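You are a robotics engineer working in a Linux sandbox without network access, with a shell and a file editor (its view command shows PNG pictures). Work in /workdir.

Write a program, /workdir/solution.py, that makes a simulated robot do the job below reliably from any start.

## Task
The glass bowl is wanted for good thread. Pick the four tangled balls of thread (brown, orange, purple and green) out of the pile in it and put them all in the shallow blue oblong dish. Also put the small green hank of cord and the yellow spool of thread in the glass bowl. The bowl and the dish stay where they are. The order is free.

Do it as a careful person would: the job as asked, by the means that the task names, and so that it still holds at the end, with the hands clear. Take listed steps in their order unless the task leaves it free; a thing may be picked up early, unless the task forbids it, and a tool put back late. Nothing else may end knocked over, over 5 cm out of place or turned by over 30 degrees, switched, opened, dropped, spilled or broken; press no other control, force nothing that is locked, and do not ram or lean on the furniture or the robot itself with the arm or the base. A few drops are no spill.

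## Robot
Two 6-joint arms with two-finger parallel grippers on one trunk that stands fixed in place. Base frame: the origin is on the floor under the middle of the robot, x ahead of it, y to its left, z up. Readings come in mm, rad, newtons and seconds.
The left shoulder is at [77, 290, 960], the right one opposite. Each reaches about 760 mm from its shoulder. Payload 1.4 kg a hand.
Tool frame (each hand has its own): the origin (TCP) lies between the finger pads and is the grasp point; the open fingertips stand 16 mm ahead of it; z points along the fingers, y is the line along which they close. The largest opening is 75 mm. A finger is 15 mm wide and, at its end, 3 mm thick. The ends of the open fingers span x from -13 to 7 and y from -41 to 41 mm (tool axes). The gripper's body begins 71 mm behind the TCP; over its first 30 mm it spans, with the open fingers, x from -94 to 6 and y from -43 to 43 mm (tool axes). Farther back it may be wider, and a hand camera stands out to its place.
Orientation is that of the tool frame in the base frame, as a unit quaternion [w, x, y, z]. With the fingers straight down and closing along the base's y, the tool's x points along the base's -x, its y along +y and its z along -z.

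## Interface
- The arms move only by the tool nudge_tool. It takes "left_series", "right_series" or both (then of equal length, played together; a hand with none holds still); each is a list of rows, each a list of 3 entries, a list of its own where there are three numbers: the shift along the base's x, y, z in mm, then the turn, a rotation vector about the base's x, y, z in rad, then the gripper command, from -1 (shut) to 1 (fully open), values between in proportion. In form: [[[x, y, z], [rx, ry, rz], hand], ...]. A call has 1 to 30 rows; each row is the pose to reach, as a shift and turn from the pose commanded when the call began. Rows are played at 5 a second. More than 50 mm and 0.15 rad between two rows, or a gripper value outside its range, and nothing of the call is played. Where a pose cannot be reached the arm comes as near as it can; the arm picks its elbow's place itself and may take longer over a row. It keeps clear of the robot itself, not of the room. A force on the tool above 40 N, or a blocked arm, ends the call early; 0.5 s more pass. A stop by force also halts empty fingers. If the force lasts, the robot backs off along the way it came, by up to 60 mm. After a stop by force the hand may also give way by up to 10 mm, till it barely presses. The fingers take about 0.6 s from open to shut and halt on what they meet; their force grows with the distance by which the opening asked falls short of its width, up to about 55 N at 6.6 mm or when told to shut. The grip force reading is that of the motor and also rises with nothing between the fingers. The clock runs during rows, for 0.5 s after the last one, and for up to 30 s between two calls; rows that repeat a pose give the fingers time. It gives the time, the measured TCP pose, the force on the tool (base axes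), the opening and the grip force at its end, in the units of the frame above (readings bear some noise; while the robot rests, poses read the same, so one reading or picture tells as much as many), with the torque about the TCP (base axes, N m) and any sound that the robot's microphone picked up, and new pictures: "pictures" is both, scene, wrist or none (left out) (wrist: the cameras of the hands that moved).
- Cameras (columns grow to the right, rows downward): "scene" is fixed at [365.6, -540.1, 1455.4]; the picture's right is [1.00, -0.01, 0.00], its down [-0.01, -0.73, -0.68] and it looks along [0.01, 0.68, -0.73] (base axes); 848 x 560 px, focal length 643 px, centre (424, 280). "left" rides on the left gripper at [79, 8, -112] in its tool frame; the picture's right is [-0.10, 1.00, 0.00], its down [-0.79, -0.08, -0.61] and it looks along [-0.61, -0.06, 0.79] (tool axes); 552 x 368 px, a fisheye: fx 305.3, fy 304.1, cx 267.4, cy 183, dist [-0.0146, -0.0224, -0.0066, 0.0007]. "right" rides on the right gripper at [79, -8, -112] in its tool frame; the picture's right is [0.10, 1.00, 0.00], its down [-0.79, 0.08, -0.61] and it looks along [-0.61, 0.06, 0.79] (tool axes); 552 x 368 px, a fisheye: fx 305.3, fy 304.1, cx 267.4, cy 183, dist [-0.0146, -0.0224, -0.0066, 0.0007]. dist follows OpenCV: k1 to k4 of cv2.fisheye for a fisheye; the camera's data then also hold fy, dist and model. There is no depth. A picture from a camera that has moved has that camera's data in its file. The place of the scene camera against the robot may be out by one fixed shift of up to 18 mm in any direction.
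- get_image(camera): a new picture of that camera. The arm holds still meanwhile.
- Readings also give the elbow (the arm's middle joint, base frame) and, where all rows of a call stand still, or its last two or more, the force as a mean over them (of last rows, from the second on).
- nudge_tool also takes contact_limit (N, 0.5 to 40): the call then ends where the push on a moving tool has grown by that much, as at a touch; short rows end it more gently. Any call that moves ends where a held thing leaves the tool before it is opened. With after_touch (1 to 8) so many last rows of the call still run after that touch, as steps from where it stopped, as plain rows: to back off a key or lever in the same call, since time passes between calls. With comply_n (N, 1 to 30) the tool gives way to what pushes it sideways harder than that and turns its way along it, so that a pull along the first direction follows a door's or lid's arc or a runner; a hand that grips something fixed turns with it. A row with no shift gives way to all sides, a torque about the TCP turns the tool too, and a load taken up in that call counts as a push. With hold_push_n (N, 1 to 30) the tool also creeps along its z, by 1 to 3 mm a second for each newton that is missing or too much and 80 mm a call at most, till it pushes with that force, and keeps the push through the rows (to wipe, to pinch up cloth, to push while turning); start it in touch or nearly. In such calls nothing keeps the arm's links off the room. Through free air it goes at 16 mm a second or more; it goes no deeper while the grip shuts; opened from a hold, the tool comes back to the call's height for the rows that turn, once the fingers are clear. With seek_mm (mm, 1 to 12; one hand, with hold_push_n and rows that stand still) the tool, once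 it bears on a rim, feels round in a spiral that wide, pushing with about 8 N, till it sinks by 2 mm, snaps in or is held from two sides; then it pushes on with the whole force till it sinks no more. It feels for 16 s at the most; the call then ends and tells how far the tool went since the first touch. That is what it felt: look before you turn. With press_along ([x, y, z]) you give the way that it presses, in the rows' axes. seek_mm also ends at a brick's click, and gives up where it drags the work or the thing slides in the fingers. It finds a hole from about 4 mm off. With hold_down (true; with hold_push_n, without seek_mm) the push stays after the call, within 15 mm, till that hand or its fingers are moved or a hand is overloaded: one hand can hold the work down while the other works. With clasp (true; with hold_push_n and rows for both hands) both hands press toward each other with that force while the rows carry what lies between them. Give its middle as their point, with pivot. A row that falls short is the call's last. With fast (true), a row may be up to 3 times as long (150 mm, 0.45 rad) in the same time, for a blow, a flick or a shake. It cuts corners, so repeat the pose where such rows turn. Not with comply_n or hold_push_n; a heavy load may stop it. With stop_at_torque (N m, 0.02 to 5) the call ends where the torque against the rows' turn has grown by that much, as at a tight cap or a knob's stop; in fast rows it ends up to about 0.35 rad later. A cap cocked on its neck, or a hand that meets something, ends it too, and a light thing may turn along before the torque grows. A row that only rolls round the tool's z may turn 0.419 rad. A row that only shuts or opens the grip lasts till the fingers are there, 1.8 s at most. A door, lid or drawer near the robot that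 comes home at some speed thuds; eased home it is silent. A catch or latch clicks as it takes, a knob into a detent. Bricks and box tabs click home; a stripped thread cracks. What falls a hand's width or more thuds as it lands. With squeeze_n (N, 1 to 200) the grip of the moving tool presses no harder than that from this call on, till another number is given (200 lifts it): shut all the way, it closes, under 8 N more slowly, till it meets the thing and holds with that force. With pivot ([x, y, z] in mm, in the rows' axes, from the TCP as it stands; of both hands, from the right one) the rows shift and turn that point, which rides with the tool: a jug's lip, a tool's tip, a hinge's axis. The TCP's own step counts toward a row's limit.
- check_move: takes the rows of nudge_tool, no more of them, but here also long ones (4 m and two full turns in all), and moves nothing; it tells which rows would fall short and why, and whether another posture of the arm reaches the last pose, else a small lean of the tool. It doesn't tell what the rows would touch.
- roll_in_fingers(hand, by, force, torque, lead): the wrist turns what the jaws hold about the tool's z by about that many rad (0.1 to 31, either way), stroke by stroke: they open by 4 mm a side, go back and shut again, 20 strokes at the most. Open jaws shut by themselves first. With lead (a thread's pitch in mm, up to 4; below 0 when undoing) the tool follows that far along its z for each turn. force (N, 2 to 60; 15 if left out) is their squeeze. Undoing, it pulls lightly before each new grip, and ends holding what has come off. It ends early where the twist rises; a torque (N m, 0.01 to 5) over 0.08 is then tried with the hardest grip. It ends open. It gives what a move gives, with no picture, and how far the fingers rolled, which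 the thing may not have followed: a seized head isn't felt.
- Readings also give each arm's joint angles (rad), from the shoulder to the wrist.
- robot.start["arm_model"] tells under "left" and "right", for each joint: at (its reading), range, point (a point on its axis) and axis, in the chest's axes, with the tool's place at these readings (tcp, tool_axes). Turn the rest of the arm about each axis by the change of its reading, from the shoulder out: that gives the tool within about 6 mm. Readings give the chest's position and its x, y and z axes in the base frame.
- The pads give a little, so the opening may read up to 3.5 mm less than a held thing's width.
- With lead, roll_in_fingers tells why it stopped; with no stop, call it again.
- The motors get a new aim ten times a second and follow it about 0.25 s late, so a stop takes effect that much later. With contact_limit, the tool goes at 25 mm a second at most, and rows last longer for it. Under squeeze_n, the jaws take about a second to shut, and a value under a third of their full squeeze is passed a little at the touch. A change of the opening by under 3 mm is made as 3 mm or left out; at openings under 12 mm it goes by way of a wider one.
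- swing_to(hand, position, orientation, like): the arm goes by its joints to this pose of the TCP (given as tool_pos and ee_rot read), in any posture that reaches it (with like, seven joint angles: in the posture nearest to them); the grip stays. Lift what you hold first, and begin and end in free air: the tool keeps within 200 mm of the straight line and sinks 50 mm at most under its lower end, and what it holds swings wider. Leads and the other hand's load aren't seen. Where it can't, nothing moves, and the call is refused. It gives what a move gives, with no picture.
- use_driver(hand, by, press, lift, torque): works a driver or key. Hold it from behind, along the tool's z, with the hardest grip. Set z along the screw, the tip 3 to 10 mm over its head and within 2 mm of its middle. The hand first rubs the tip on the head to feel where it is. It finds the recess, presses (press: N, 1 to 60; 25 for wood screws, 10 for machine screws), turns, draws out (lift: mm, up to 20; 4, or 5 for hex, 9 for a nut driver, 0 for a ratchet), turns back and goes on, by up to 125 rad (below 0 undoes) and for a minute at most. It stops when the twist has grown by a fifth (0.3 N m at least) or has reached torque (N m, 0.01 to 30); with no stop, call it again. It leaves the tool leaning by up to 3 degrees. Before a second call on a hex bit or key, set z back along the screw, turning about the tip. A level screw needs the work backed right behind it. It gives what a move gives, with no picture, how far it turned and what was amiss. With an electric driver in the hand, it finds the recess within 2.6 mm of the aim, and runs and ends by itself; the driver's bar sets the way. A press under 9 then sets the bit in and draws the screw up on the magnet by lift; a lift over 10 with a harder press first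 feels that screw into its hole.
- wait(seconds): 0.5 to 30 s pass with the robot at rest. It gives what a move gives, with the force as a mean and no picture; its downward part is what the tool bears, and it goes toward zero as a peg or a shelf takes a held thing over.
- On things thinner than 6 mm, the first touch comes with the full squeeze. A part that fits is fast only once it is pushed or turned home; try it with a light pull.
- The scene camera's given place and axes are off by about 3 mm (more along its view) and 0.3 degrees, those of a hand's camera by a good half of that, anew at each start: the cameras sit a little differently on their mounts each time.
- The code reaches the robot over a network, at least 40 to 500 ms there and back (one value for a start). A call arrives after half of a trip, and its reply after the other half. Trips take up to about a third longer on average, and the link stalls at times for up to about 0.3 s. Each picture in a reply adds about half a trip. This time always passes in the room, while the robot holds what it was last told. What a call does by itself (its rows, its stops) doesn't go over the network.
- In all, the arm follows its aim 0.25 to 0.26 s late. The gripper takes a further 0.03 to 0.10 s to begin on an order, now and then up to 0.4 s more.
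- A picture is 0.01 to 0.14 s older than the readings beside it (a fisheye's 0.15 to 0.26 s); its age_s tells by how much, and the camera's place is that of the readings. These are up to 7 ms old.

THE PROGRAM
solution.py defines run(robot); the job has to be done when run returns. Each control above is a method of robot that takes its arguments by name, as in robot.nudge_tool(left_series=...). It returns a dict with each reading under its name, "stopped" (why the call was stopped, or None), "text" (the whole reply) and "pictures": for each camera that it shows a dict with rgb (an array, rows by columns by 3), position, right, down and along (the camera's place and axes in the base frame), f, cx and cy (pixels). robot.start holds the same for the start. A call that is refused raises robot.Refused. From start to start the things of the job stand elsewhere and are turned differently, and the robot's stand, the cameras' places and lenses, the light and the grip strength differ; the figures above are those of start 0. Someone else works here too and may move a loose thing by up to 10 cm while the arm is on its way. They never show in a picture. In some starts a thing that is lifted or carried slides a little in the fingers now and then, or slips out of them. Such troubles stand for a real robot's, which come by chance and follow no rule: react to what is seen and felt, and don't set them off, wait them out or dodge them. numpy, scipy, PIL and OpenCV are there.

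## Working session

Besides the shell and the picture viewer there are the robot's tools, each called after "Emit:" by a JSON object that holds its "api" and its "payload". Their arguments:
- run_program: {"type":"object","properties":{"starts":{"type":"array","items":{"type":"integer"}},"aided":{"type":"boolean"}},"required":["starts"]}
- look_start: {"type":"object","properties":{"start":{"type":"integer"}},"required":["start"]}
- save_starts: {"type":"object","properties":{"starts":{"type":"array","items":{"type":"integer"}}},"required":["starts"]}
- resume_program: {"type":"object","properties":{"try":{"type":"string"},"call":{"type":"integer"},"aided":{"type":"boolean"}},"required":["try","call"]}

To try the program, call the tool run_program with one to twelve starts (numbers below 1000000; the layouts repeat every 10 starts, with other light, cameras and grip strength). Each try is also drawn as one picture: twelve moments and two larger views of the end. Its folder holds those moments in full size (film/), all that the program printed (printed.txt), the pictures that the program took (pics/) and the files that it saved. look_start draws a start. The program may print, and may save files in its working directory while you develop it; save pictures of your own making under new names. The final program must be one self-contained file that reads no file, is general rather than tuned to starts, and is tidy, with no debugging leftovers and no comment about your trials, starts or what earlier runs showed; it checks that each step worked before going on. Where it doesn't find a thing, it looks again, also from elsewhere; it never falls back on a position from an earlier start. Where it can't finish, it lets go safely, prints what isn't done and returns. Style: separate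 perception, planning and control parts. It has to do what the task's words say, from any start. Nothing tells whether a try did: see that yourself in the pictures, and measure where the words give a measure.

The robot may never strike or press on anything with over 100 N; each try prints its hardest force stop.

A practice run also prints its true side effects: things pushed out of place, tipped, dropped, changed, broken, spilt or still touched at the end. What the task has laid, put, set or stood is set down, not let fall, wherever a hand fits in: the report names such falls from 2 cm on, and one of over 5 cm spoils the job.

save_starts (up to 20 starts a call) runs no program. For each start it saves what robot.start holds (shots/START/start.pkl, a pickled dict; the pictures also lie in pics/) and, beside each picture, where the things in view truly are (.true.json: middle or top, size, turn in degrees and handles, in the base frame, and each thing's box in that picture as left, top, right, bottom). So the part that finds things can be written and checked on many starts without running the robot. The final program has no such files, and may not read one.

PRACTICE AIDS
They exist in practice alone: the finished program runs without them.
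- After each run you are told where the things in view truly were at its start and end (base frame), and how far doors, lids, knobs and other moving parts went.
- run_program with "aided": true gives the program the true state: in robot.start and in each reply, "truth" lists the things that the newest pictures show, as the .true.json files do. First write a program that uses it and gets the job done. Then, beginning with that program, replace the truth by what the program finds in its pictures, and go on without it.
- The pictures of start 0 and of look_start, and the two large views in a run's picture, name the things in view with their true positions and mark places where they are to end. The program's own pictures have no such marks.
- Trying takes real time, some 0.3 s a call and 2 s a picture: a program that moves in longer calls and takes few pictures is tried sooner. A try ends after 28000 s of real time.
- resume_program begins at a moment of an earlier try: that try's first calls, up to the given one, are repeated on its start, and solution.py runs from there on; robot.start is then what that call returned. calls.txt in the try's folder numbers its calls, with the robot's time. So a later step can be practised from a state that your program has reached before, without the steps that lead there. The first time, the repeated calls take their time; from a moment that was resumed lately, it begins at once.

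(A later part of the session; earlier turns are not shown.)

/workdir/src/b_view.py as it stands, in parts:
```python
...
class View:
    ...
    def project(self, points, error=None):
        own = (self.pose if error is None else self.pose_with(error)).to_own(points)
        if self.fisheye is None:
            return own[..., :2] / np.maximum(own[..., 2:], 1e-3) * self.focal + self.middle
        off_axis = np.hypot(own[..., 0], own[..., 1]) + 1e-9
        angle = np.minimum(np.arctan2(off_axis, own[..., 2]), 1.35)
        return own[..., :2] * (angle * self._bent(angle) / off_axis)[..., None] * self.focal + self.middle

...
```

```bash
cd /workdir; cat src/b_view.py
```

```text
# ----------------------------------------------------------------------------------------------------------------------
# Perception: pictures, and where they were taken from
# ----------------------------------------------------------------------------------------------------------------------

class View:
    """A picture with its lens and its camera's pose. A hand's picture also has the tool's pose as it was read."""

    def __init__(self, picture, tool=None):
        self.rgb = np.ascontiguousarray(picture["rgb"])
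        self.grey = self.rgb.astype(np.float32) @ np.float32([0.15, 0.55, 0.30])
        self.focal = np.array([picture["f"], picture.get("fy", picture["f"])], float)
        self.middle = np.array([picture["cx"], picture["cy"]], float)
        self.fisheye = np.array(picture["dist"], float) if picture.get("model") == "fisheye" else None
        axes = Rotation.from_matrix(np.transpose([picture["right"], picture["down"], picture["along"]])).as_matrix()
        self.given = Pose(np.array(picture["position"], float), axes)
        self.tool = tool
        self.free = np.ones(self.grey.shape, np.float32)  # 0 where the robot is in the way
        self.colours = {}
        self.correct(np.zeros(6))

    def correct(self, error):
        self.error = np.array(error, float)
        self.pose = self.pose_with(self.error)

    def pose_with(self, error):
        return self.given.corrected(error, None if self.tool is None else self.tool.place)

    def _bent(self, angle):
        square = angle * angle
        k = self.fisheye
        return 1 + square * (k[0] + square * (k[1] + square * (k[2] + square * k[3])))

    def project(self, points, error=None):
        own = (self.pose if error is None else self.pose_with(error)).to_own(points)
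        if self.fisheye is None:
            return own[..., :2] / np.maximum(own[..., 2:], 1e-3) * self.focal + self.middle
        off_axis = np.hypot(own[..., 0], own[..., 1]) + 1e-9
        angle = np.minimum(np.arctan2(off_axis, own[..., 2]), 1.35)
        return own[..., :2] * (angle * self._bent(angle) / off_axis)[..., None] * self.focal + self.middle

    def rays(self, pixels):
        flat = (np.asarray(pixels, float) - self.middle) / self.focal
        radius = length(flat) + 1e-12
        angle = np.arctan(radius)
        if self.fisheye is not None:
            for _ in range(10):
                angle = np.minimum(radius / self._bent(angle), 1.35)
        own = np.concatenate([flat * (np.sin(angle) / radius)[..., None], np.cos(angle)[..., None]], -1)
        return own @ self.pose.axes.T

    def at_height(self, pixels, height):
        rays = self.rays(pixels)
        return self.pose.place + rays * ((height - self.pose.place[2]) / np.minimum(rays[..., 2], -1e-3))[..., None]

    def sample(self, image, points):
        """The values of an image of this view at the places of points; zero outside it."""
        return sample_pixels(image, self.project(points))

    def sees(self, points, margin=0.0):
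        """Whether the level squares about these points are in plain view."""
        corners = points[:, None] + margin * grid([-1, 0, 1], [-1, 0, 1], [0])
        return self.sample(self.free, corners).min(-1) > 0.99

    def coarseness(self, points):
        """The mm of a level surface that one pixel covers at these points."""
        away = points - self.pose.place
        return length(away) / self.focal[0] / np.sqrt(np.maximum(-unit(away)[..., 2], 1e-3))

    def block(self, points, margin_px):
        """Mark the convex hull of these points as hidden by the robot."""
        if self.pose.to_own(points)[:, 2].min() > 5:
            pixels = np.clip(self.project(points), -4000, 4000).astype(np.int32)
            hull = cv2.convexHull(pixels)
            cv2.fillConvexPoly(self.free, hull, 0)
            cv2.polylines(self.free, [hull], True, 0, 2 * margin_px)

    def block_gripper(self, tool, opening, margin_px):
        for upper, lower in zip(FINGER_CUTS[1:, 0], FINGER_CUTS[:-1, 0]):
            for finger in finger_points(opening, np.array([upper, lower])):
                self.block(tool.to_base(finger), margin_px)
        for side in (-1, 1):
            self.block(tool.to_base(grid([-94, 12], [0, side * (opening / 2 + 26)], [-80, -62])), margin_px)
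        self.block(tool.to_base(BODY_CORNERS), 3 * margin_px)

    def block_link(self, one_end, other_end, radius):
        around = radius * unit(grid([-1, 0, 1], [-1, 0, 1], [-1, 0, 1]))
        self.block(np.vstack([one_end + around, other_end + around]), 3)


def sample_pixels(image, pixels):
    flat = pixels.reshape(-1, 2).astype(np.float32)
    padded = np.zeros((len(flat) // 1024 + 1, 1024, 2), np.float32)
    padded.reshape(-1, 2)[:len(flat)] = flat
    values = cv2.remap(image, padded, None, cv2.INTER_LINEAR)
    return values.reshape((-1,) + image.shape[2:])[:len(flat)].reshape(pixels.shape[:-1] + image.shape[2:])


class Plan:
    """A level grid over the desk; its rows run along x and its columns along y."""

    def __init__(self, low, high, step):
        self.low, self.step = np.array(low, float), float(step)
        self.xy = np.stack(np.meshgrid(*(np.arange(a, b, step) for a, b in zip(low, high)), indexing="ij"), -1)
        self.shape = self.xy.shape[:2]

    @classmethod
    def of_desk(cls, step):
        return cls((320.0, -440.0), (840.0, 480.0), step)

    @classmethod
    def around(cls, place, reach, step):
        return cls(np.array(place[:2]) - reach, np.array(place[:2]) + reach + step / 2, step)

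    def points(self, height):
        return np.concatenate([self.xy, np.full(self.shape + (1,), height)], -1)

    def cells(self, points):
        return (points[..., :2] - self.low) / self.step

    def places(self, cells):
        return self.low + self.step * np.asarray(cells, float)


def hue_saturation_value(rgb):
    """Hue in degrees; saturation and value from 0 to 1."""
    return np.moveaxis(cv2.cvtColor(rgb.astype(np.float32) / 255, cv2.COLOR_RGB2HSV), -1, 0)


def level_patches(view, centres, half, step):
    """Squares of a picture, redrawn as if seen from straight above."""
    offsets = step * np.arange(-half, half + 1)
    points = centres[:, None] + grid(offsets, offsets, [0])
    patches = view.sample(view.grey, points).reshape(len(centres), len(offsets), len(offsets))
    return ndimage.gaussian_filter(patches, (0, 0.8, 0.8))


def match_patches(view, points, sources, half, search, step, least_likeness=0.65):
    """Find in a view the level patches that other views show at these points: (which points, their pixels)."""
    templates = np.zeros((len(points), 2 * half + 1, 2 * half + 1), np.float32)
    for source in set(sources):
        own = sources == source
        templates[own] = level_patches(source, points[own], half, step)
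    found, shifts = [], []
    for index, window in enumerate(level_patches(view, points, half + search, step)):
        likeness = cv2.matchTemplate(window, templates[index], cv2.TM_CCOEFF_NORMED)
        i, j = np.unravel_index(np.argmax(likeness), likeness.shape)
        if likeness[i, j] >= least_likeness and 0 < i < 2 * search and 0 < j < 2 * search:
            lines = np.array([likeness[i - 1:i + 2, j], likeness[i, j - 1:j + 2]])
            fraction = 0.5 * (lines[:, 0] - lines[:, 2]) / np.minimum(lines @ [1, -2, 1], -1e-6)
            found.append(index)
            shifts.append([*(step * (np.array([i, j]) - search + fraction)), 0.0])
    found = np.array(found, int)
    return found, view.project(points[found] + np.reshape(shifts, (-1, 3)))


def pixel_slopes(view, points):
    """How the pixels of points change with the six parts of the view's error."""
    steps = np.diag([0.1, 0.1, 0.1, 1e-4, 1e-4, 1e-4])
    here = view.project(points)
    return np.stack([(view.project(points, view.error + step) - here) / step.sum() for step in steps], -1)


def pose_spread(shift, degrees):
    return np.array([shift] * 3 + [np.radians(degrees)] * 3)


class DeskMap:
    """Marks of the print on the desk, each with its place and the picture that shows it best.

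    The readings of a hand are off by some degrees. A picture that is registered against these marks tells its
    camera's true pose, and with it the hand's.
    """
    FEWEST_MARKS = 10

    def __init__(self, scene, height):
        self.height = height
        self.scene = scene
        self.points = self._corners(scene, 12.0, self._on_mat(scene))
        self.sources = np.full(len(self.points), scene)
        self.on_mat = np.ones(len(self.points), bool)

    def _on_mat(self, view):
        """Where the plan of the desk shows the red mat with its white print, and nothing of another colour."""
        hue, saturation, value = hue_saturation_value(view.sample(view.rgb, Plan.of_desk(1.5).points(self.height)))
        red = ((hue > 336) | (hue < 10)) & (saturation > 0.27)
        other = (hue > 16) & (hue < 330) & (saturation > 0.35) & (value > 0.24)
        return (ndimage.uniform_filter(1.0 * red, 25) > 0.12) & (ndimage.uniform_filter(1.0 * other, 25) < 0.04)

    def _corners(self, view, spacing, allowed=True):
        plan = Plan.of_desk(1.5)
        points = plan.points(self.height)
        free = ndimage.minimum_filter(view.sample(view.free, points), 19) > 0.99
        mask = (free & allowed & (view.coarseness(points) < 2.6)).astype(np.uint8)
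        grey = cv2.GaussianBlur(view.sample(view.grey, points), (0, 0), 1.0)
        corners = cv2.goodFeaturesToTrack(grey, 300, 0.01, spacing / plan.step, mask=mask, blockSize=11)
        cells = np.zeros((0, 2)) if corners is None else corners[:, 0, ::-1]
        return np.column_stack([plan.places(cells), np.full(len(cells), self.height)])

    def _match(self, view, half, search, step, most):
        usable = np.flatnonzero(view.sees(self.points, 8.0) & (view.coarseness(self.points) < 3.0) & (self.sources != view))
        usable = usable[np.argsort(view.coarseness(self.points[usable]))[:most]]
        if len(usable) == 0:
            return usable, np.zeros((0, 2))
        found, pixels = match_patches(view, self.points[usable], self.sources[usable], half, search, step)
        return usable[found], pixels

    def register(self, view, doubt):
        """Correct a view's error, whose present value is a guess with this much doubt. Tells whether that worked."""
        guess = view.error.copy()
        widest = int(doubt[0] + 330 * doubt[3])
        passes = ((10, widest, 2.0, 3.0), (10, 5, 1.5, 1.5), (11, 3, 1.0, 1.0))  # half a patch, search, mm, pixels
        for number, (half, search, step, tolerance) in enumerate(passes):
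            marks, pixels = self._match(view, half, search, step, 260)
            if len(marks) < self.FEWEST_MARKS:
                view.correct(guess)
                return False
            points = self.points[marks]
            first = view.error if number else self._consensus(view, points, pixels, doubt)
            fit = optimize.least_squares(
                lambda error: np.append((view.project(points, error) - pixels) / tolerance, (error - guess) / doubt / 2),
                first, loss="cauchy", x_scale=doubt)
            view.correct(fit.x)
        agreeing = np.sum(length(view.project(points) - pixels) < 1.5)
        if agreeing < max(self.FEWEST_MARKS, 0.4 * len(marks)) or np.abs((view.error - guess) / doubt).max() > 5:
            view.correct(guess)
            return False
        return True

    @staticmethod
    def _consensus(view, points, pixels, doubt):
        """The error that most matches agree on, tried from many threes of them."""
        slopes, misses = pixel_slopes(view, points) * doubt, pixels - view.project(points)
        threes = np.random.default_rng(0).integers(len(points), size=(800, 3))
        a, b = slopes[threes].reshape(-1, 6, 6) / 2, misses[threes].reshape(-1, 6, 1) / 2
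        trials = np.linalg.solve(a.transpose(0, 2, 1) @ a + np.eye(6), a.transpose(0, 2, 1) @ b)[..., 0]
        left = length(np.einsum("nij,tj->tni", slopes, trials) - misses)
        support = np.exp(-0.5 * (left / 4) ** 2).sum(1) - 0.2 * np.sum(trials ** 2, 1)
        return view.error + doubt * trials[np.argmax(support)]

    def extend(self, hand_views):
        """Add the marks that registered hand views show at any height, and adjust all views and marks together."""
        views = [self.scene] + hand_views
        for view in hand_views:
            self._add_marks(view, [other for other in views if other is not view])
        for _ in range(2):
            sightings = [self._sightings(view) for view in views]
            self._adjust(views, sightings)
        self._keep_best(views, sightings)

    def _add_marks(self, view, others):
        fresh = self._corners(view, 14.0)
        if len(fresh) == 0:
            return
        pixels = view.project(fresh)
        heights = self.height + np.arange(-4.0, 45.0)
        ladders = view.at_height(pixels[:, None], heights[None])
        votes = np.zeros(ladders.shape[:2])
        for other in others:
            middle = ladders[:, len(heights) // 3]
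            usable = np.flatnonzero(other.sees(middle, 8.0) & (length(other.pose.place - view.pose.place) > 60))
            if len(usable):
                found, seen = match_patches(other, middle[usable], np.full(len(usable), view), 8, 14, 2.0, 0.75)
                misses = length(other.project(ladders[usable[found]]) - seen[:, None])
                votes[usable[found]] += np.exp(-0.5 * (misses / 1.5) ** 2)
        points = ladders[np.arange(len(fresh)), votes.argmax(1)][votes.max(1) > 0.75]
        points = points[length(points[:, None] - self.points).min(1, initial=np.inf) > 9]
        self.points = np.vstack([self.points, points])
        self.sources = np.append(self.sources, np.full(len(points), view))
        self.on_mat = np.append(self.on_mat, np.zeros(len(points), bool))

    def _sightings(self, view):
        marks, pixels = self._match(view, 10, 4, 1.2, len(self.points))
        own = np.flatnonzero(self.sources == view)
        return np.append(marks, own), np.vstack([pixels, view.project(self.points[own])])

    def _adjust(self, views, sightings):
        """Robust least squares over the views' errors, the marks' places and the mat's height."""
        count = len(self.points)
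        first_mark, size = 6 * len(views), 6 * len(views) + 3 * count + 1
        doubt = np.concatenate([pose_spread(10, 0.3) if view.tool is None else pose_spread(6, 5) for view in views])
        mat = np.flatnonzero(self.on_mat)
        for _ in range(8):
            blocks = [(np.arange(first_mark)[:, None], 1 / doubt[:, None],
                       -np.concatenate([view.error for view in views]) / doubt)]
            for number, (view, (marks, pixels)) in enumerate(zip(views, sightings)):
                points = self.points[marks]
                misses, slopes = pixels - view.project(points), pixel_slopes(view, points)
                weight = 1 / np.sqrt(0.5 ** 2 + length(misses) ** 2 / 2)
                columns = np.hstack([np.tile(6 * number + np.arange(6), (len(marks), 1)),
                                     first_mark + 3 * marks[:, None] + np.arange(3)])
                slopes = np.concatenate([slopes, -slopes[..., :3]], -1) * weight[:, None, None]
                blocks.append((np.repeat(columns, 2, 0), slopes.reshape(-1, 9), (misses * weight[:, None]).ravel()))
            off_mat = self.height - self.points[mat, 2]
            weight = 1 / np.sqrt(1.0 + off_mat ** 2)
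            blocks.append((np.column_stack([first_mark + 3 * mat + 2, np.full(len(mat), size - 1)]),
                           weight[:, None] * [1, -1], weight * off_mat))
            matrix = sparse.vstack([
                sparse.csr_matrix((values.ravel(), columns.ravel(), columns.shape[1] * np.arange(len(columns) + 1)),
                                  (len(columns), size)) for columns, values, _ in blocks])
            change = spsolve((matrix.T @ matrix + 1e-3 * sparse.identity(size)).tocsc(),
                             matrix.T @ np.concatenate([block[2] for block in blocks]))
            for number, view in enumerate(views):
                view.correct(view.error + change[6 * number:6 * number + 6])
            self.points = self.points + change[first_mark:-1].reshape(-1, 3)
            self.height += change[-1]

    def _keep_best(self, views, sightings):
        """Drop the marks that the views disagree on; take each of the others from its sharpest view."""
        good, bad = np.zeros((2, len(self.points)), int)
        finest = np.full(len(self.points), np.inf)
        for view, (marks, pixels) in zip(views, sightings):
            fits = length(view.project(self.points[marks]) - pixels) < 1.0
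            good[marks[fits]] += 1
            bad[marks[~fits]] += 1
            marks = marks[fits & view.sees(self.points[marks], 14.0)]
            coarseness = view.coarseness(self.points[marks])
            finer = coarseness < finest[marks]
            self.sources[marks[finer]], finest[marks[finer]] = view, coarseness[finer]
        keep = (good >= 2 + bad) & np.isfinite(finest)
        self.points, self.sources, self.on_mat = self.points[keep], self.sources[keep], self.on_mat[keep]


class HandError:
    """Learns from registered pictures how far a hand truly is from its reading, posture by posture.

    It is a Gaussian process: offsets of the joints, a fixed offset of the whole arm, and a smooth remainder.
    """
    SMOOTH_OVER = np.array([0.5, 0.3, 0.4, 0.5, 0.5, 1.2])

    def __init__(self, kinematics):
        self.kinematics = kinematics
        self.angles, self.errors = np.zeros((0, 6)), np.zeros((0, 6))

    def learn(self, tool, error):
        self.angles = np.vstack([self.angles, self.kinematics.solve(tool)[0]])[-30:]
        self.errors = np.vstack([self.errors, error])[-30:]

    def at(self, tool):
        if len(self.angles) == 0:
            return np.zeros(6)
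        angles = np.vstack([self.angles, self.kinematics.solve(tool)[0]])
        here, moved = self.kinematics.pose(angles), self.kinematics.pose(angles[:, None] + 1e-3 * np.eye(6))
        turns = turn_vector(moved.axes @ here.axes[:, None].swapaxes(-1, -2))
        slopes = np.concatenate([moved.place - here.place[:, None], turns], -1).swapaxes(1, 2).reshape(-1, 6) / 1e-3
        closeness = np.exp(-0.5 * length((angles[:, None] - angles) / self.SMOOTH_OVER) ** 2)
        covariance = (np.radians(1.0) ** 2 * slopes @ slopes.T
                      + np.kron(np.ones_like(closeness), np.diag(pose_spread(15, 4) ** 2))
                      + np.kron(closeness, np.diag(pose_spread(3, 0.6) ** 2))
                      + np.kron(np.eye(len(angles)), np.diag(pose_spread(0.8, 0.25) ** 2)))
        return covariance[-6:, :-6] @ np.linalg.solve(covariance[:-6, :-6], self.errors.ravel())
```

```bash
cd /workdir; cat src/c_colour.py src/e_control.py dev/survey_main.py dev/rec.py dev/lib.py
```

```text
# ----------------------------------------------------------------------------------------------------------------------
# Perception: colours
# ----------------------------------------------------------------------------------------------------------------------

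# For each colour: its range of hue (degrees), of saturation and of value, each with the width of its soft edge.
COLOURS = {
    "brown": ((7, 19, 3), (0.38, 0.68, 0.08), (0.12, 0.66, 0.10)),
    "orange": ((15.5, 28, 3), (0.66, 1.1, 0.10), (0.25, 1.1, 0.10)),
    "purple": ((312, 343, 5), (0.40, 1.1, 0.10), (0.10, 0.76, 0.10)),
    "green": ((72, 118, 8), (0.38, 1.1, 0.12), (0.12, 0.86, 0.10)),
    "teal": ((132, 170, 8), (0.26, 1.1, 0.12), (0.14, 0.88, 0.08)),
    "yellow": ((29, 47, 4), (0.46, 1.1, 0.12), (0.22, 0.90, 0.10)),
    "blue": ((199, 219, 5), (0.30, 1.1, 0.10), (0.22, 1.1, 0.10)),
    "white": ((-200, 200, 1), (-1, 0.20, 0.10), (0.45, 1.1, 0.15)),
    "black": ((-200, 200, 1), (-1, 0.55, 0.20), (-1, 0.27, 0.08)),
}


def colour_map(view, colour):
    """How much each pixel of a view is of this colour, from 0 to 1."""
    if not view.colours:
        view.colours["hsv"] = hue_saturation_value(cv2.GaussianBlur(white_balanced(view.rgb), (0, 0), 0.7))
    if colour not in view.colours:
        hue, saturation, value = view.colours["hsv"]
        middle = np.mean(COLOURS[colour][0][:2])
        channels = ((hue - middle + 180) % 360 - 180 + middle, saturation, value)
        shares = [np.clip(np.minimum(channel - low, high - channel) / edge + 0.5, 0, 1)
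                  for channel, (low, high, edge) in zip(channels, COLOURS[colour])]
        view.colours[colour] = np.prod(shares, 0).astype(np.float32)
    return view.colours[colour]


def white_balanced(rgb):
    _, saturation, value = hue_saturation_value(rgb)
    neutral = rgb[(saturation < 0.16) & (value > 0.45) & (value < 0.96)]
    white = np.median(neutral, 0) if len(neutral) > 500 else np.ones(3)
    return (rgb * (white.mean() / white)).astype(np.float32)


# ----------------------------------------------------------------------------------------------------------------------
# Control
# ----------------------------------------------------------------------------------------------------------------------

class Setback(Exception):
    """A step did not work; the job looks again and decides what to do next."""


class Link:
    """The robot, with its newest readings."""

    def __init__(self, robot):
        self.robot = robot
        self.readings = dict(robot.start)

    def call(self, control, **arguments):
        try:
            reply = getattr(self.robot, control)(**arguments)
        except self.robot.Refused as refusal:
            raise Setback(f"{control} was refused: {refusal}") from refusal
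        self.readings.update(reply)
        return reply

    def picture(self, camera):
        return self.call("get_image", camera=camera)["pictures"][camera]


class Arm:
    """One arm. Its moves take poses as they truly are; it turns them into readings and makes up for its friction."""
    FRICTION_LAG = np.radians([0.2, 0.65, 0.25, 0.12, 0.12, 0.12])  # a joint comes to rest this far behind its command
    MOST_ROWS = 30

    def __init__(self, link, side):
        self.link, self.side = link, side
        self.kinematics = Kinematics(link.robot.start, side)
        self.error = HandError(self.kinematics)
        self.lead = np.zeros(6)  # of the commanded angles over the read ones
        self.grip_command = 1.0

    @property
    def reading(self):
        w, x, y, z = self.link.readings[f"{self.side}_ee_rot"]
        return Pose(np.array(self.link.readings[f"{self.side}_tool_pos"], float),
                    Rotation.from_quat([x, y, z, w]).as_matrix())

    @property
    def pose(self):
        return self.reading.corrected(self.error.at(self.reading))

    @property
    def opening(self):
        return self.link.readings[f"{self.side}_opening"]

    def as_read(self, pose, like=None):
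        """What the readings would be at true poses; for a stack of them, with the error of the one pose `like`."""
        like = pose if like is None else like
        error = self.error.at(like.corrected(-self.error.at(like)))
        return Pose(pose.place - error[:3], turn(-error[3:]) @ pose.axes)

    def leeway(self, poses, like=None):
        return self.kinematics.leeway(self.as_read(poses, like))

    def way(self, start, goal, stride):
        """Angles, row by row, between two read poses: on a straight line if the arm can, else at the line's height."""
        kinematics = self.kinematics
        first, last = kinematics.solve(start)[0], kinematics.solve(goal)[0]
        count = int(np.ceil(max(length(goal.place - start.place) / stride, np.abs(last - first)[3:].sum() / 0.11, 1)))
        shares = np.linspace(0, 1, count + 1)[1:, None]
        swept = kinematics.pose(first + shares * (last - first))
        line = Pose(start.place + shares * (goal.place - start.place), swept.axes)
        if kinematics.leeway(line).min() < min(8.0, kinematics.leeway(start), kinematics.leeway(goal)) - 1:
            line.place[:, :2] = swept.place[:, :2]
        return kinematics.solve(line)[0]

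    def move(self, *goals, stride=25.0, opening=None):
        """Go through true poses and come to rest at the last. Raises a Setback if the arm is stopped on the way."""
        if opening is not None:
            self.grip_command = 2 * opening / WIDEST_OPENING - 1
        poses = [self.reading] + [self.as_read(goal) for goal in goals]
        path = np.vstack([self.way(start, goal, stride) for start, goal in zip(poses, poses[1:])])
        before_last = path[-2] if len(path) > 1 else self.kinematics.solve(self.reading)[0]
        path = np.vstack([path[:-1], 0.3 * before_last + 0.7 * path[-1], path[-1], path[-1], path[-1]])
        while len(path):
            path = path[self._play(path):]

    def settle(self, goal, within=1.5, stride=12.0):
        """Go to a pose near by, and correct what the friction leaves."""
        for _ in range(3):
            self.move(goal, stride=stride)
            if length(self.pose.place - goal.place) <= within:
                break

    def _play(self, path):
        """Play as many rows of the path as one call takes, and tell how many those were."""
        before = self.kinematics.solve(self.reading)[0]
        origin = last = self.kinematics.pose(before + self.lead)
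        commanded, lead, rows, played = before + self.lead, self.lead, [], 0
        for angles in path:
            lead = np.clip(lead + 6 * (angles - before), -self.FRICTION_LAG, self.FRICTION_LAG)
            aim = self.kinematics.pose(angles + lead)
            rotation = turn_vector(aim.axes @ last.axes.T)
            parts = int(max(length(aim.place - last.place) / 45, length(rotation) / 0.145)) + 1
            if len(rows) + parts > self.MOST_ROWS and rows:
                break
            for share in np.arange(1, parts + 1) / parts:
                shift = last.place + share * (aim.place - last.place) - origin.place
                rows.append([shift.tolist(), turn_vector(turn(share * rotation) @ last.axes @ origin.axes.T).tolist(),
                             self.grip_command])
            commanded, before, last, played = angles + lead, angles, aim, played + 1
        reply = self.link.call("nudge_tool", **{f"{self.side}_series": rows})
        if reply["stopped"]:
            self.lead = np.zeros(6)
            raise Setback(f"the {self.side} arm was stopped: {reply['stopped']}")
        self.lead = np.clip(commanded - self.kinematics.solve(self.reading)[0], -self.FRICTION_LAG, self.FRICTION_LAG)
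        return played

    def set_fingers(self, opening, squeeze=None, rows=3):
        self.grip_command = 2 * opening / WIDEST_OPENING - 1
        limit = {} if squeeze is None else {"squeeze_n": squeeze}
        still = [[0.0, 0.0, 0.0], [0.0, 0.0, 0.0], self.grip_command]
        self.link.call("nudge_tool", **{f"{self.side}_series": [still] * rows}, **limit)

def view_pose(arm,target,distance,roll):
    k=arm.kinematics
    pitch=np.radians(np.arange(0,50,2.5))
    axes=k.tool_axes(k.heading_to(target),pitch,0.0,np.radians(roll))
    own=CAMERA_IN_TOOL+distance*np.array([-np.sin(.33),0,np.cos(.33)])
    P=Pose(target-axes@own,axes)
    return P[np.argmax(arm.leeway(P,P[4])>20)]
def run(robot):
    robot=Recorder(robot); link=Link(robot); arms={s:Arm(link,s) for s in SIDES}
    def park(a):
        p=np.array([230,np.sign(a.kinematics.base[1])*310,1000.]); a.move(Pose(p,a.kinematics.tool_axes(0.,0.05,0.,0.)),stride=35)
    for a in arms.values(): park(a)
    print(link.picture('scene').keys())
    z=740
    for s,views in(('right',[((500,-150,z),290,0),((520,-10,z),270,-70),((530,-100,z),260,50)]),('left',[((560,190,z),290,0),((550,130,z),270,60),((530,40,z),250,-60)])):
        a=arms[s]
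        for t,d,r in views:
            g=view_pose(a,np.array(t,float),d,r); a.move(g); link.picture(s)
            print(s,g.place.round(),(a.pose.place-g.place).round(1),np.degrees(turn_vector(a.pose.axes@g.axes.T)).round(1))
        if s=='left':
            b=[t for t in robot.start['truth'] if t['name']=='glass bowl'][0]['centre']
            g=view_pose(a,np.array([b[0],b[1],767.]),190,-90); a.move(g,opening=56); link.picture(s)
            for dz in(10,-10,-5,-3,4):
                g=g.shifted(dz*UP); a.move(g,stride=10); print(dz,(a.pose.place-g.place).round(1))
            a.move(g.shifted(60*UP))
        park(a)
    robot.save()


class Recorder:
    def __init__(s, robot):
        s.r=robot; s.start=robot.start; s.Refused=robot.Refused; s.log=[('start',{},robot.start)]
    def __getattr__(s,name):
        def f(**kw):
            r=getattr(s.r,name)(**kw); s.log.append((name,kw,r)); return r
        return f
    def save(s):
        import pickle; pickle.dump(s.log,open('log.pkl','wb'))
import pickle,sys,time,glob,os; sys.path.insert(0,'/workdir/dev')
for f in sorted(glob.glob('/workdir/src/*.py')): exec(compile(open(f).read(),f,'exec'))
from kin import quat_R
np.set_printoptions(precision=1,suppress=True,linewidth=200)
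RUNS=sorted(glob.glob('/workdir/runs/00[45]_start*'))
def truth_of(log):
    T={}
    for n,kw,r in log[::-1]:
        for t in r.get('truth',[]):
            if t['name']=='thread tangle':
                T.setdefault('balls',{})[tuple(t['centre'])]=1
            else: T[t['name']]=t
    B=np.array(list(T['balls'])); b=np.array(T['glass bowl']['centre'])
    for c,o in(('brown',(1,4,30)),('orange',(0,-24,0)),('purple',(21,12,0)),('green',(-21,12,0))): T[c]={'centre':B[length(B-b-o).argmin()]}
    return T
def load_survey(run):
    log=pickle.load(open(run+'/log.pkl','rb')); views=[]; rd=dict(log[0][2])
    for n,kw,r in log[1:]:
        rd.update(r)
        if n!='get_image': continue
        s=kw['camera']
        if s=='scene': v=View(r['pictures'][s])
        else:
            P=Pose(np.array(rd[s+'_tool_pos']),quat_R(rd[s+'_ee_rot'])); v=View(r['pictures'][s],P); v.block_gripper(P,rd[s+'_opening'],4)
        v.side=s; views.append(v)
    M=DeskMap(views[0],740.); ok=[M.register(v,pose_spread(12,3.5)) for v in views[1:]]
    M.extend([v for v,o in zip(views[1:],ok) if o])
    late=[v for v,o in zip(views[1:],ok) if not o]
    ok=[o or M.register(v,pose_spread(12,3.5)) for v,o in zip(views[1:],ok)]
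    if late: M.extend([v for v,o in zip(views[1:],ok) if o])
    return M,views,truth_of(log),ok
```

View /workdir/start0/pics/000_scene.png

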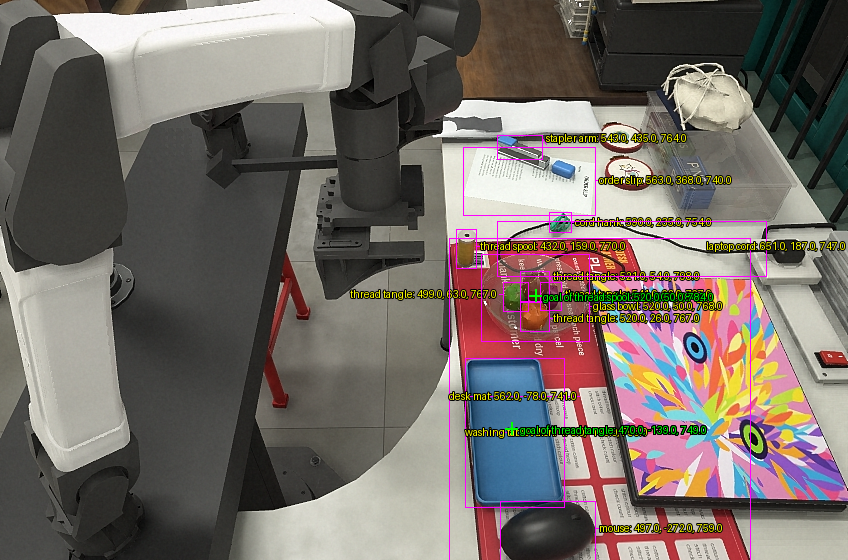

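```bash
cd /workdir; cat > dev/t11.py <<'E'
exec(open('/workdir/dev/lib.py').read())
C=pickle.load(open('dev/cache.pkl','rb'))
M,V,T=C[0]
for k,v in T.items():
    if k!='balls': print(k,v)
ims=[cv2.resize(v.rgb,(552,368)) for v in V]
im=np.vstack([np.hstack(ims[i:i+3]) for i in (0,3)]+[np.hstack(ims[6:8]+[ims[0]*0])])
cv2.imwrite('dev/w.png',im[...,::-1])
E
python dev/t11.py
```

```text
washing tablet dish {'name': 'washing tablet dish', 'centre': [470.0, -139.0, 750.0], 'size': [200.0, 100.0, 15.0], 'yaw': -90.0, 'tilt': 0, 'foot_top_z': [742.0, 757.0]}
cord hank {'name': 'cord hank', 'centre': [647.0, 123.0, 761.0], 'size': [50.0, 28.0, 22.0], 'yaw': 11.0, 'tilt': 81, 'foot_top_z': [742.0, 780.0]}
glass bowl {'name': 'glass bowl', 'centre': [520.0, 50.0, 768.0], 'size': [150.0, 146.0, 51.0], 'yaw': -90.0, 'tilt': 0, 'foot_top_z': [742.0, 794.0]}
thread spool {'name': 'thread spool', 'centre': [432.0, 186.0, 770.0], 'size': [28.0, 27.0, 56.0], 'yaw': -100.0, 'tilt': 0, 'foot_top_z': [742.0, 798.0]}
printer output tray {'name': 'printer output tray', 'centre': [405.0, -470.0, 761.0], 'handles': [[405.0, -401.0, 770.0]], 'moves': 'slides', 'axis': [0.0, 1.0, 0.0], 'now': 75.0, 'shut_open': [0.0, 85.0]}
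newspaper {'name': 'newspaper', 'centre': [370.0, -610.0, 896.0], 'corners': [[558.0, -741.0, 897.0], [562.0, -486.0, 896.0], [182.0, -479.0, 896.0], [178.0, -734.0, 897.0]], 'top_z': 897.0, 'own_corners': [[562.0, -486.0, 896.0], [182.0, -479.0, 896.0], [178.0, -734.0, 897.0], [558.0, -741.0, 897.0]], 'lies_open': 1.0}
scanner lid {'name': 'scanner lid', 'centre': [374.0, -624.0, 890.0], 'handles': [[405.0, -495.0, 890.0]], 'moves': 'turns', 'axis': [1.0, 0.0, 0.0], 'pivot': [405.0, -755.0, 897.0], 'now': -0.0, 'shut_open': [0.0, 70.0]}
mouse {'name': 'mouse', 'centre': [497.0, -272.0, 759.0], 'size': [62.0, 103.0, 34.0], 'yaw': -76.0, 'tilt': 0, 'foot_top_z': [742.0, 776.0]}
sheet of paper {'name': 'sheet of paper', 'centre': [405.0, -620.0, 897.0], 'corners': [[565.0, -534.0, 897.0], [270.0, -498.0, 897.0], [245.0, -706.0, 896.0], [540.0, -742.0, 896.0]], 'top_z': 898.0, 'own_corners': [[565.0, -534.0, 897.0], [270.0, -498.0, 897.0], [245.0, -706.0, 896.0], [540.0, -742.0, 896.0]], 'lies_open': 1.0}
stapler arm {'name': 'stapler arm', 'centre': [543.0, 435.0, 764.0], 'handles': [[522.0, 449.0, 771.0]], 'moves': 'turns', 'axis': [-0.57, -0.82, 0.0], 'pivot': [589.0, 402.0, 760.0], 'now': -0.0, 'shut_open': [0.0, 7.0]}
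ink tank printer {'name': 'ink tank printer', 'centre': [405.0, -670.0, 874.0], 'size': [450.0, 386.0, 268.0], 'yaw': -180.0, 'tilt': 0, 'foot_top_z': [740.0, 1008.0]}
order slip {'name': 'order slip', 'centre': [563.0, 368.0, 740.0], 'corners': [[687.0, 413.0, 740.0], [474.0, 466.0, 740.0], [438.0, 323.0, 740.0], [652.0, 270.0, 740.0]], 'top_z': 742.0, 'own_corners': [[474.0, 466.0, 740.0], [438.0, 323.0, 740.0], [652.0, 270.0, 740.0], [687.0, 413.0, 740.0]], 'lies_open': 1.0}
desk mat {'name': 'desk mat', 'centre': [562.0, -78.0, 741.0], 'size': [570.0, 295.0, 2.0], 'yaw': -88.0, 'tilt': 0, 'foot_top_z': [740.0, 742.0]}
laptop cord {'name': 'laptop cord', 'centre': [651.0, 186.0, 747.0], 'corners': [[885.0, 135.0, 784.0], [525.0, 222.0, 743.0], [488.0, 155.0, 745.0], [885.0, 135.0, 784.0]], 'top_z': 784.0}
laptop lid {'name': 'laptop lid', 'centre': [725.0, -75.0, 767.0], 'handles': [[605.0, -71.0, 769.0]], 'moves': 'turns', 'axis': [0.03, 1.0, 0.0], 'pivot': [844.0, -79.0, 761.0], 'now': -0.0, 'shut_open': [0.0, 105.0]}
laptop {'name': 'laptop', 'centre': [725.0, -75.0, 750.0], 'size': [344.0, 244.0, 16.0], 'yaw': -92.0, 'tilt': 1, 'foot_top_z': [740.0, 760.0]}
chalk holder {'name': 'chalk holder', 'centre': [622.0, 382.0, 750.0], 'size': [40.0, 24.0, 20.0], 'yaw': -35.0, 'tilt': 0, 'foot_top_z': [740.0, 760.0]}
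stapler {'name': 'stapler', 'centre': [555.0, 426.0, 750.0], 'size': [22.0, 100.0, 20.0], 'yaw': -125.0, 'tilt': 0, 'foot_top_z': [740.0, 760.0]}
small stitched hoop {'name': 'small stitched hoop', 'centre': [739.0, 379.0, 745.0], 'size': [84.0, 93.0, 10.0], 'yaw': 10.0, 'tilt': 0, 'foot_top_z': [740.0, 750.0]}
printer power key {'name': 'printer power key', 'centre': [598.0, -520.0, 884.0], 'handles': [[598.0, -520.0, 887.0]], 'moves': 'slides', 'axis': [0.0, 0.0, -1.0], 'now': -0.0, 'shut_open': [0.0, 3.0]}
printer copy key {'name': 'printer copy key', 'centre': [598.0, -550.0, 884.0], 'handles': [[598.0, -550.0, 887.0]], 'moves': 'slides', 'axis': [0.0, 0.0, -1.0], 'now': -0.0, 'shut_open': [0.0, 3.0]}
brown {'centre': array([521.,  54., 798.])}
orange {'centre': array([520.,  26., 767.])}
purple {'centre': array([541.,  62., 767.])}
green {'centre': array([499.,  63., 767.])}
```

View /workdir/dev/w.png

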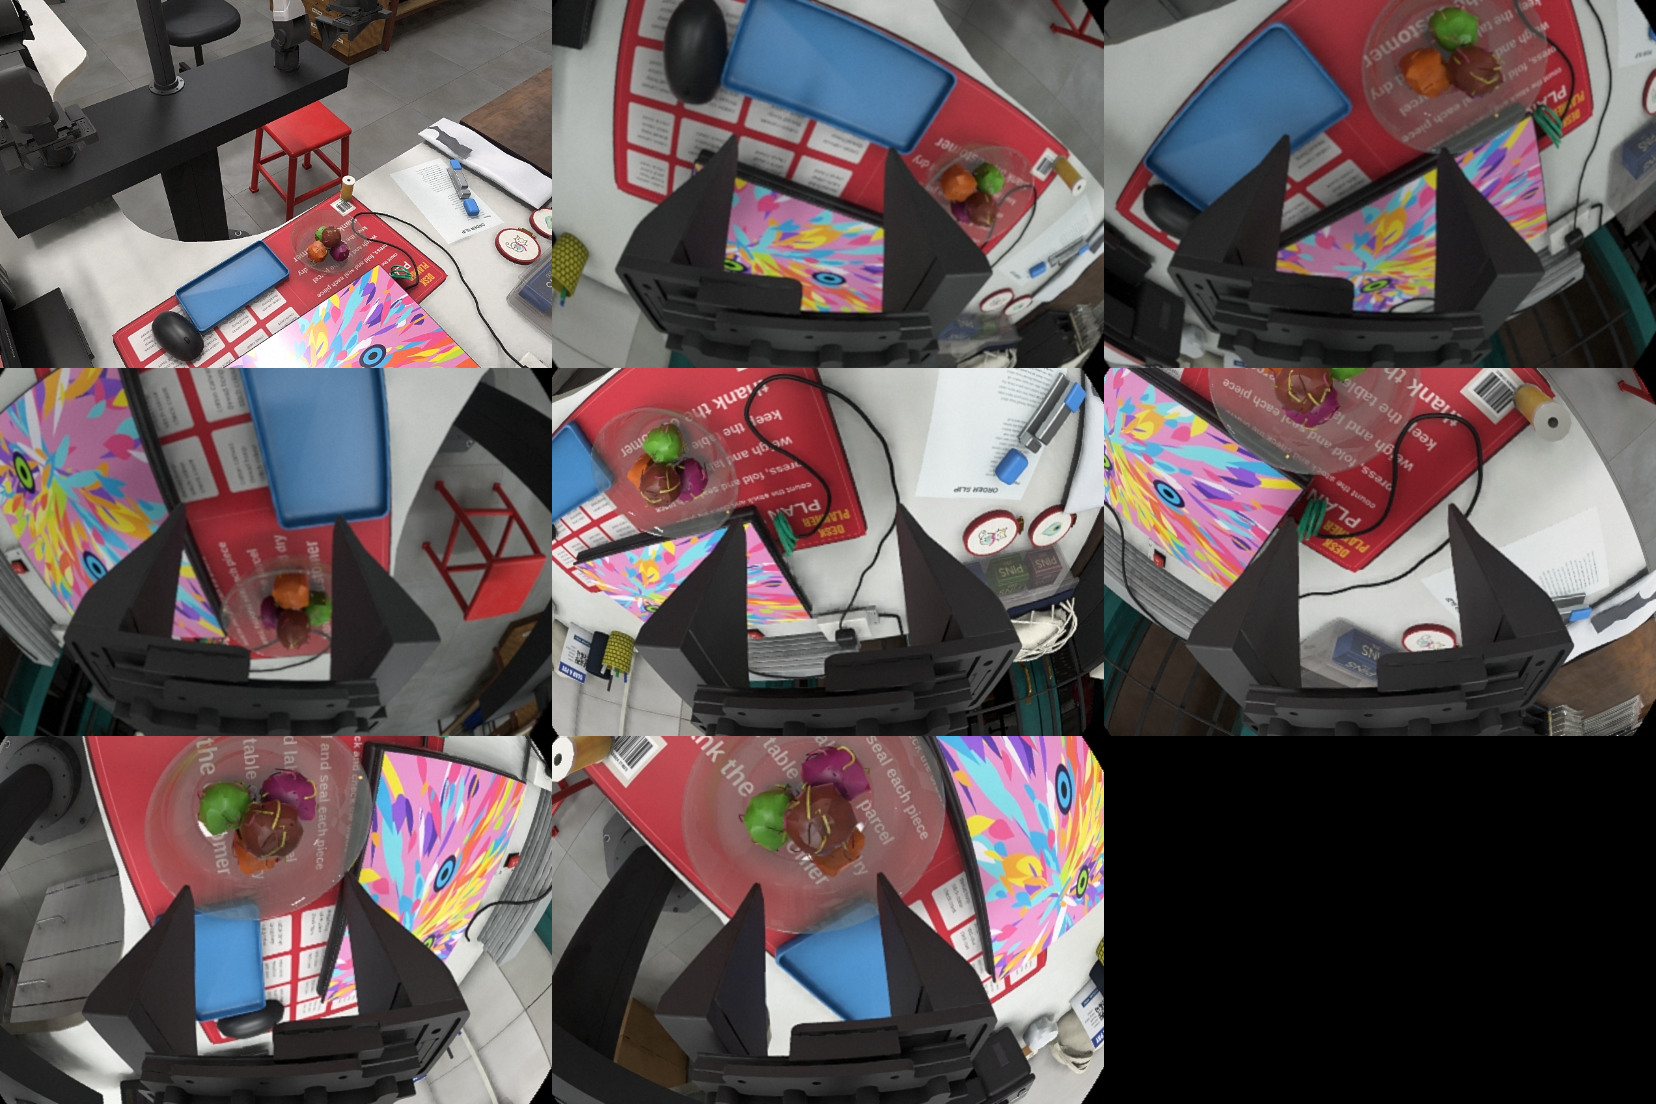

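```bash
cd /workdir; cat > dev/t12.py <<'E'
exec(open('/workdir/dev/lib.py').read())
C=pickle.load(open('dev/cache.pkl','rb'))
rows=[]
for name in ('cord hank','thread spool'):
  for k in (4,5,6) if name=='cord hank' else (4,5):
    row=[]
    for M,V,T in C[:1]+C[1:11]:
        v=V[k]; p=v.project(np.array(T[name]['centre'])+[0,0,M.height-742])
        row.append(cv2.resize(cv2.getRectSubPix(v.rgb,(110,110),tuple(map(float,p))),(150,150),interpolation=cv2.INTER_CUBIC))
    rows.append(np.hstack(row))
cv2.imwrite('dev/w.png',np.vstack(rows)[...,::-1])
for M,V,T in C: print(T['cord hank'],T['thread spool']['centre'],T['glass bowl']['centre'])
E
python dev/t12.py
```

```text
{'name': 'cord hank', 'centre': [647.0, 123.0, 761.0], 'size': [50.0, 28.0, 22.0], 'yaw': 11.0, 'tilt': 81, 'foot_top_z': [742.0, 780.0]} [432.0, 186.0, 770.0] [520.0, 50.0, 768.0]
{'name': 'cord hank', 'centre': [590.0, 235.0, 754.0], 'size': [50.0, 28.0, 22.0], 'yaw': -160.0, 'tilt': 10, 'foot_top_z': [740.0, 768.0]} [432.0, 159.0, 770.0] [520.0, 50.0, 768.0]
{'name': 'cord hank', 'centre': [509.0, 165.0, 754.0], 'size': [50.0, 28.0, 22.0], 'yaw': 139.0, 'tilt': 5, 'foot_top_z': [742.0, 767.0]} [430.0, 157.0, 770.0] [520.0, 50.0, 768.0]
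{'name': 'cord hank', 'centre': [524.0, 171.0, 753.0], 'size': [50.0, 28.0, 22.0], 'yaw': 132.0, 'tilt': 0, 'foot_top_z': [742.0, 764.0]} [445.0, 173.0, 770.0] [520.0, 50.0, 768.0]
{'name': 'cord hank', 'centre': [583.0, 135.0, 753.0], 'size': [50.0, 28.0, 22.0], 'yaw': -103.0, 'tilt': 0, 'foot_top_z': [742.0, 764.0]} [498.0, 137.0, 770.0] [570.0, 0.0, 768.0]
{'name': 'cord hank', 'centre': [647.0, 123.0, 761.0], 'size': [50.0, 28.0, 22.0], 'yaw': 11.0, 'tilt': 81, 'foot_top_z': [742.0, 780.0]} [432.0, 186.0, 770.0] [520.0, 50.0, 768.0]
{'name': 'cord hank', 'centre': [470.0, 182.0, 756.0], 'size': [50.0, 28.0, 22.0], 'yaw': -106.0, 'tilt': 90, 'foot_top_z': [742.0, 770.0]} [443.0, 150.0, 770.0] [520.0, 50.0, 768.0]
{'name': 'cord hank', 'centre': [571.0, 164.0, 756.0], 'size': [50.0, 28.0, 22.0], 'yaw': -17.0, 'tilt': 95, 'foot_top_z': [740.0, 771.0]} [424.0, 128.0, 770.0] [520.0, 0.0, 768.0]
{'name': 'cord hank', 'centre': [661.0, 169.0, 753.0], 'size': [50.0, 28.0, 22.0], 'yaw': -155.0, 'tilt': 180, 'foot_top_z': [742.0, 764.0]} [485.0, 230.0, 770.0] [570.0, 100.0, 768.0]
{'name': 'cord hank', 'centre': [559.0, 233.0, 755.0], 'size': [50.0, 28.0, 22.0], 'yaw': 136.0, 'tilt': 176, 'foot_top_z': [742.0, 768.0]} [440.0, 161.0, 770.0] [520.0, 50.0, 768.0]
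{'name': 'cord hank', 'centre': [564.0, 114.0, 757.0], 'size': [50.0, 28.0, 22.0], 'yaw': 106.0, 'tilt': 8, 'foot_top_z': [742.0, 772.0]} [441.0, 112.0, 770.0] [520.0, 0.0, 768.0]
```

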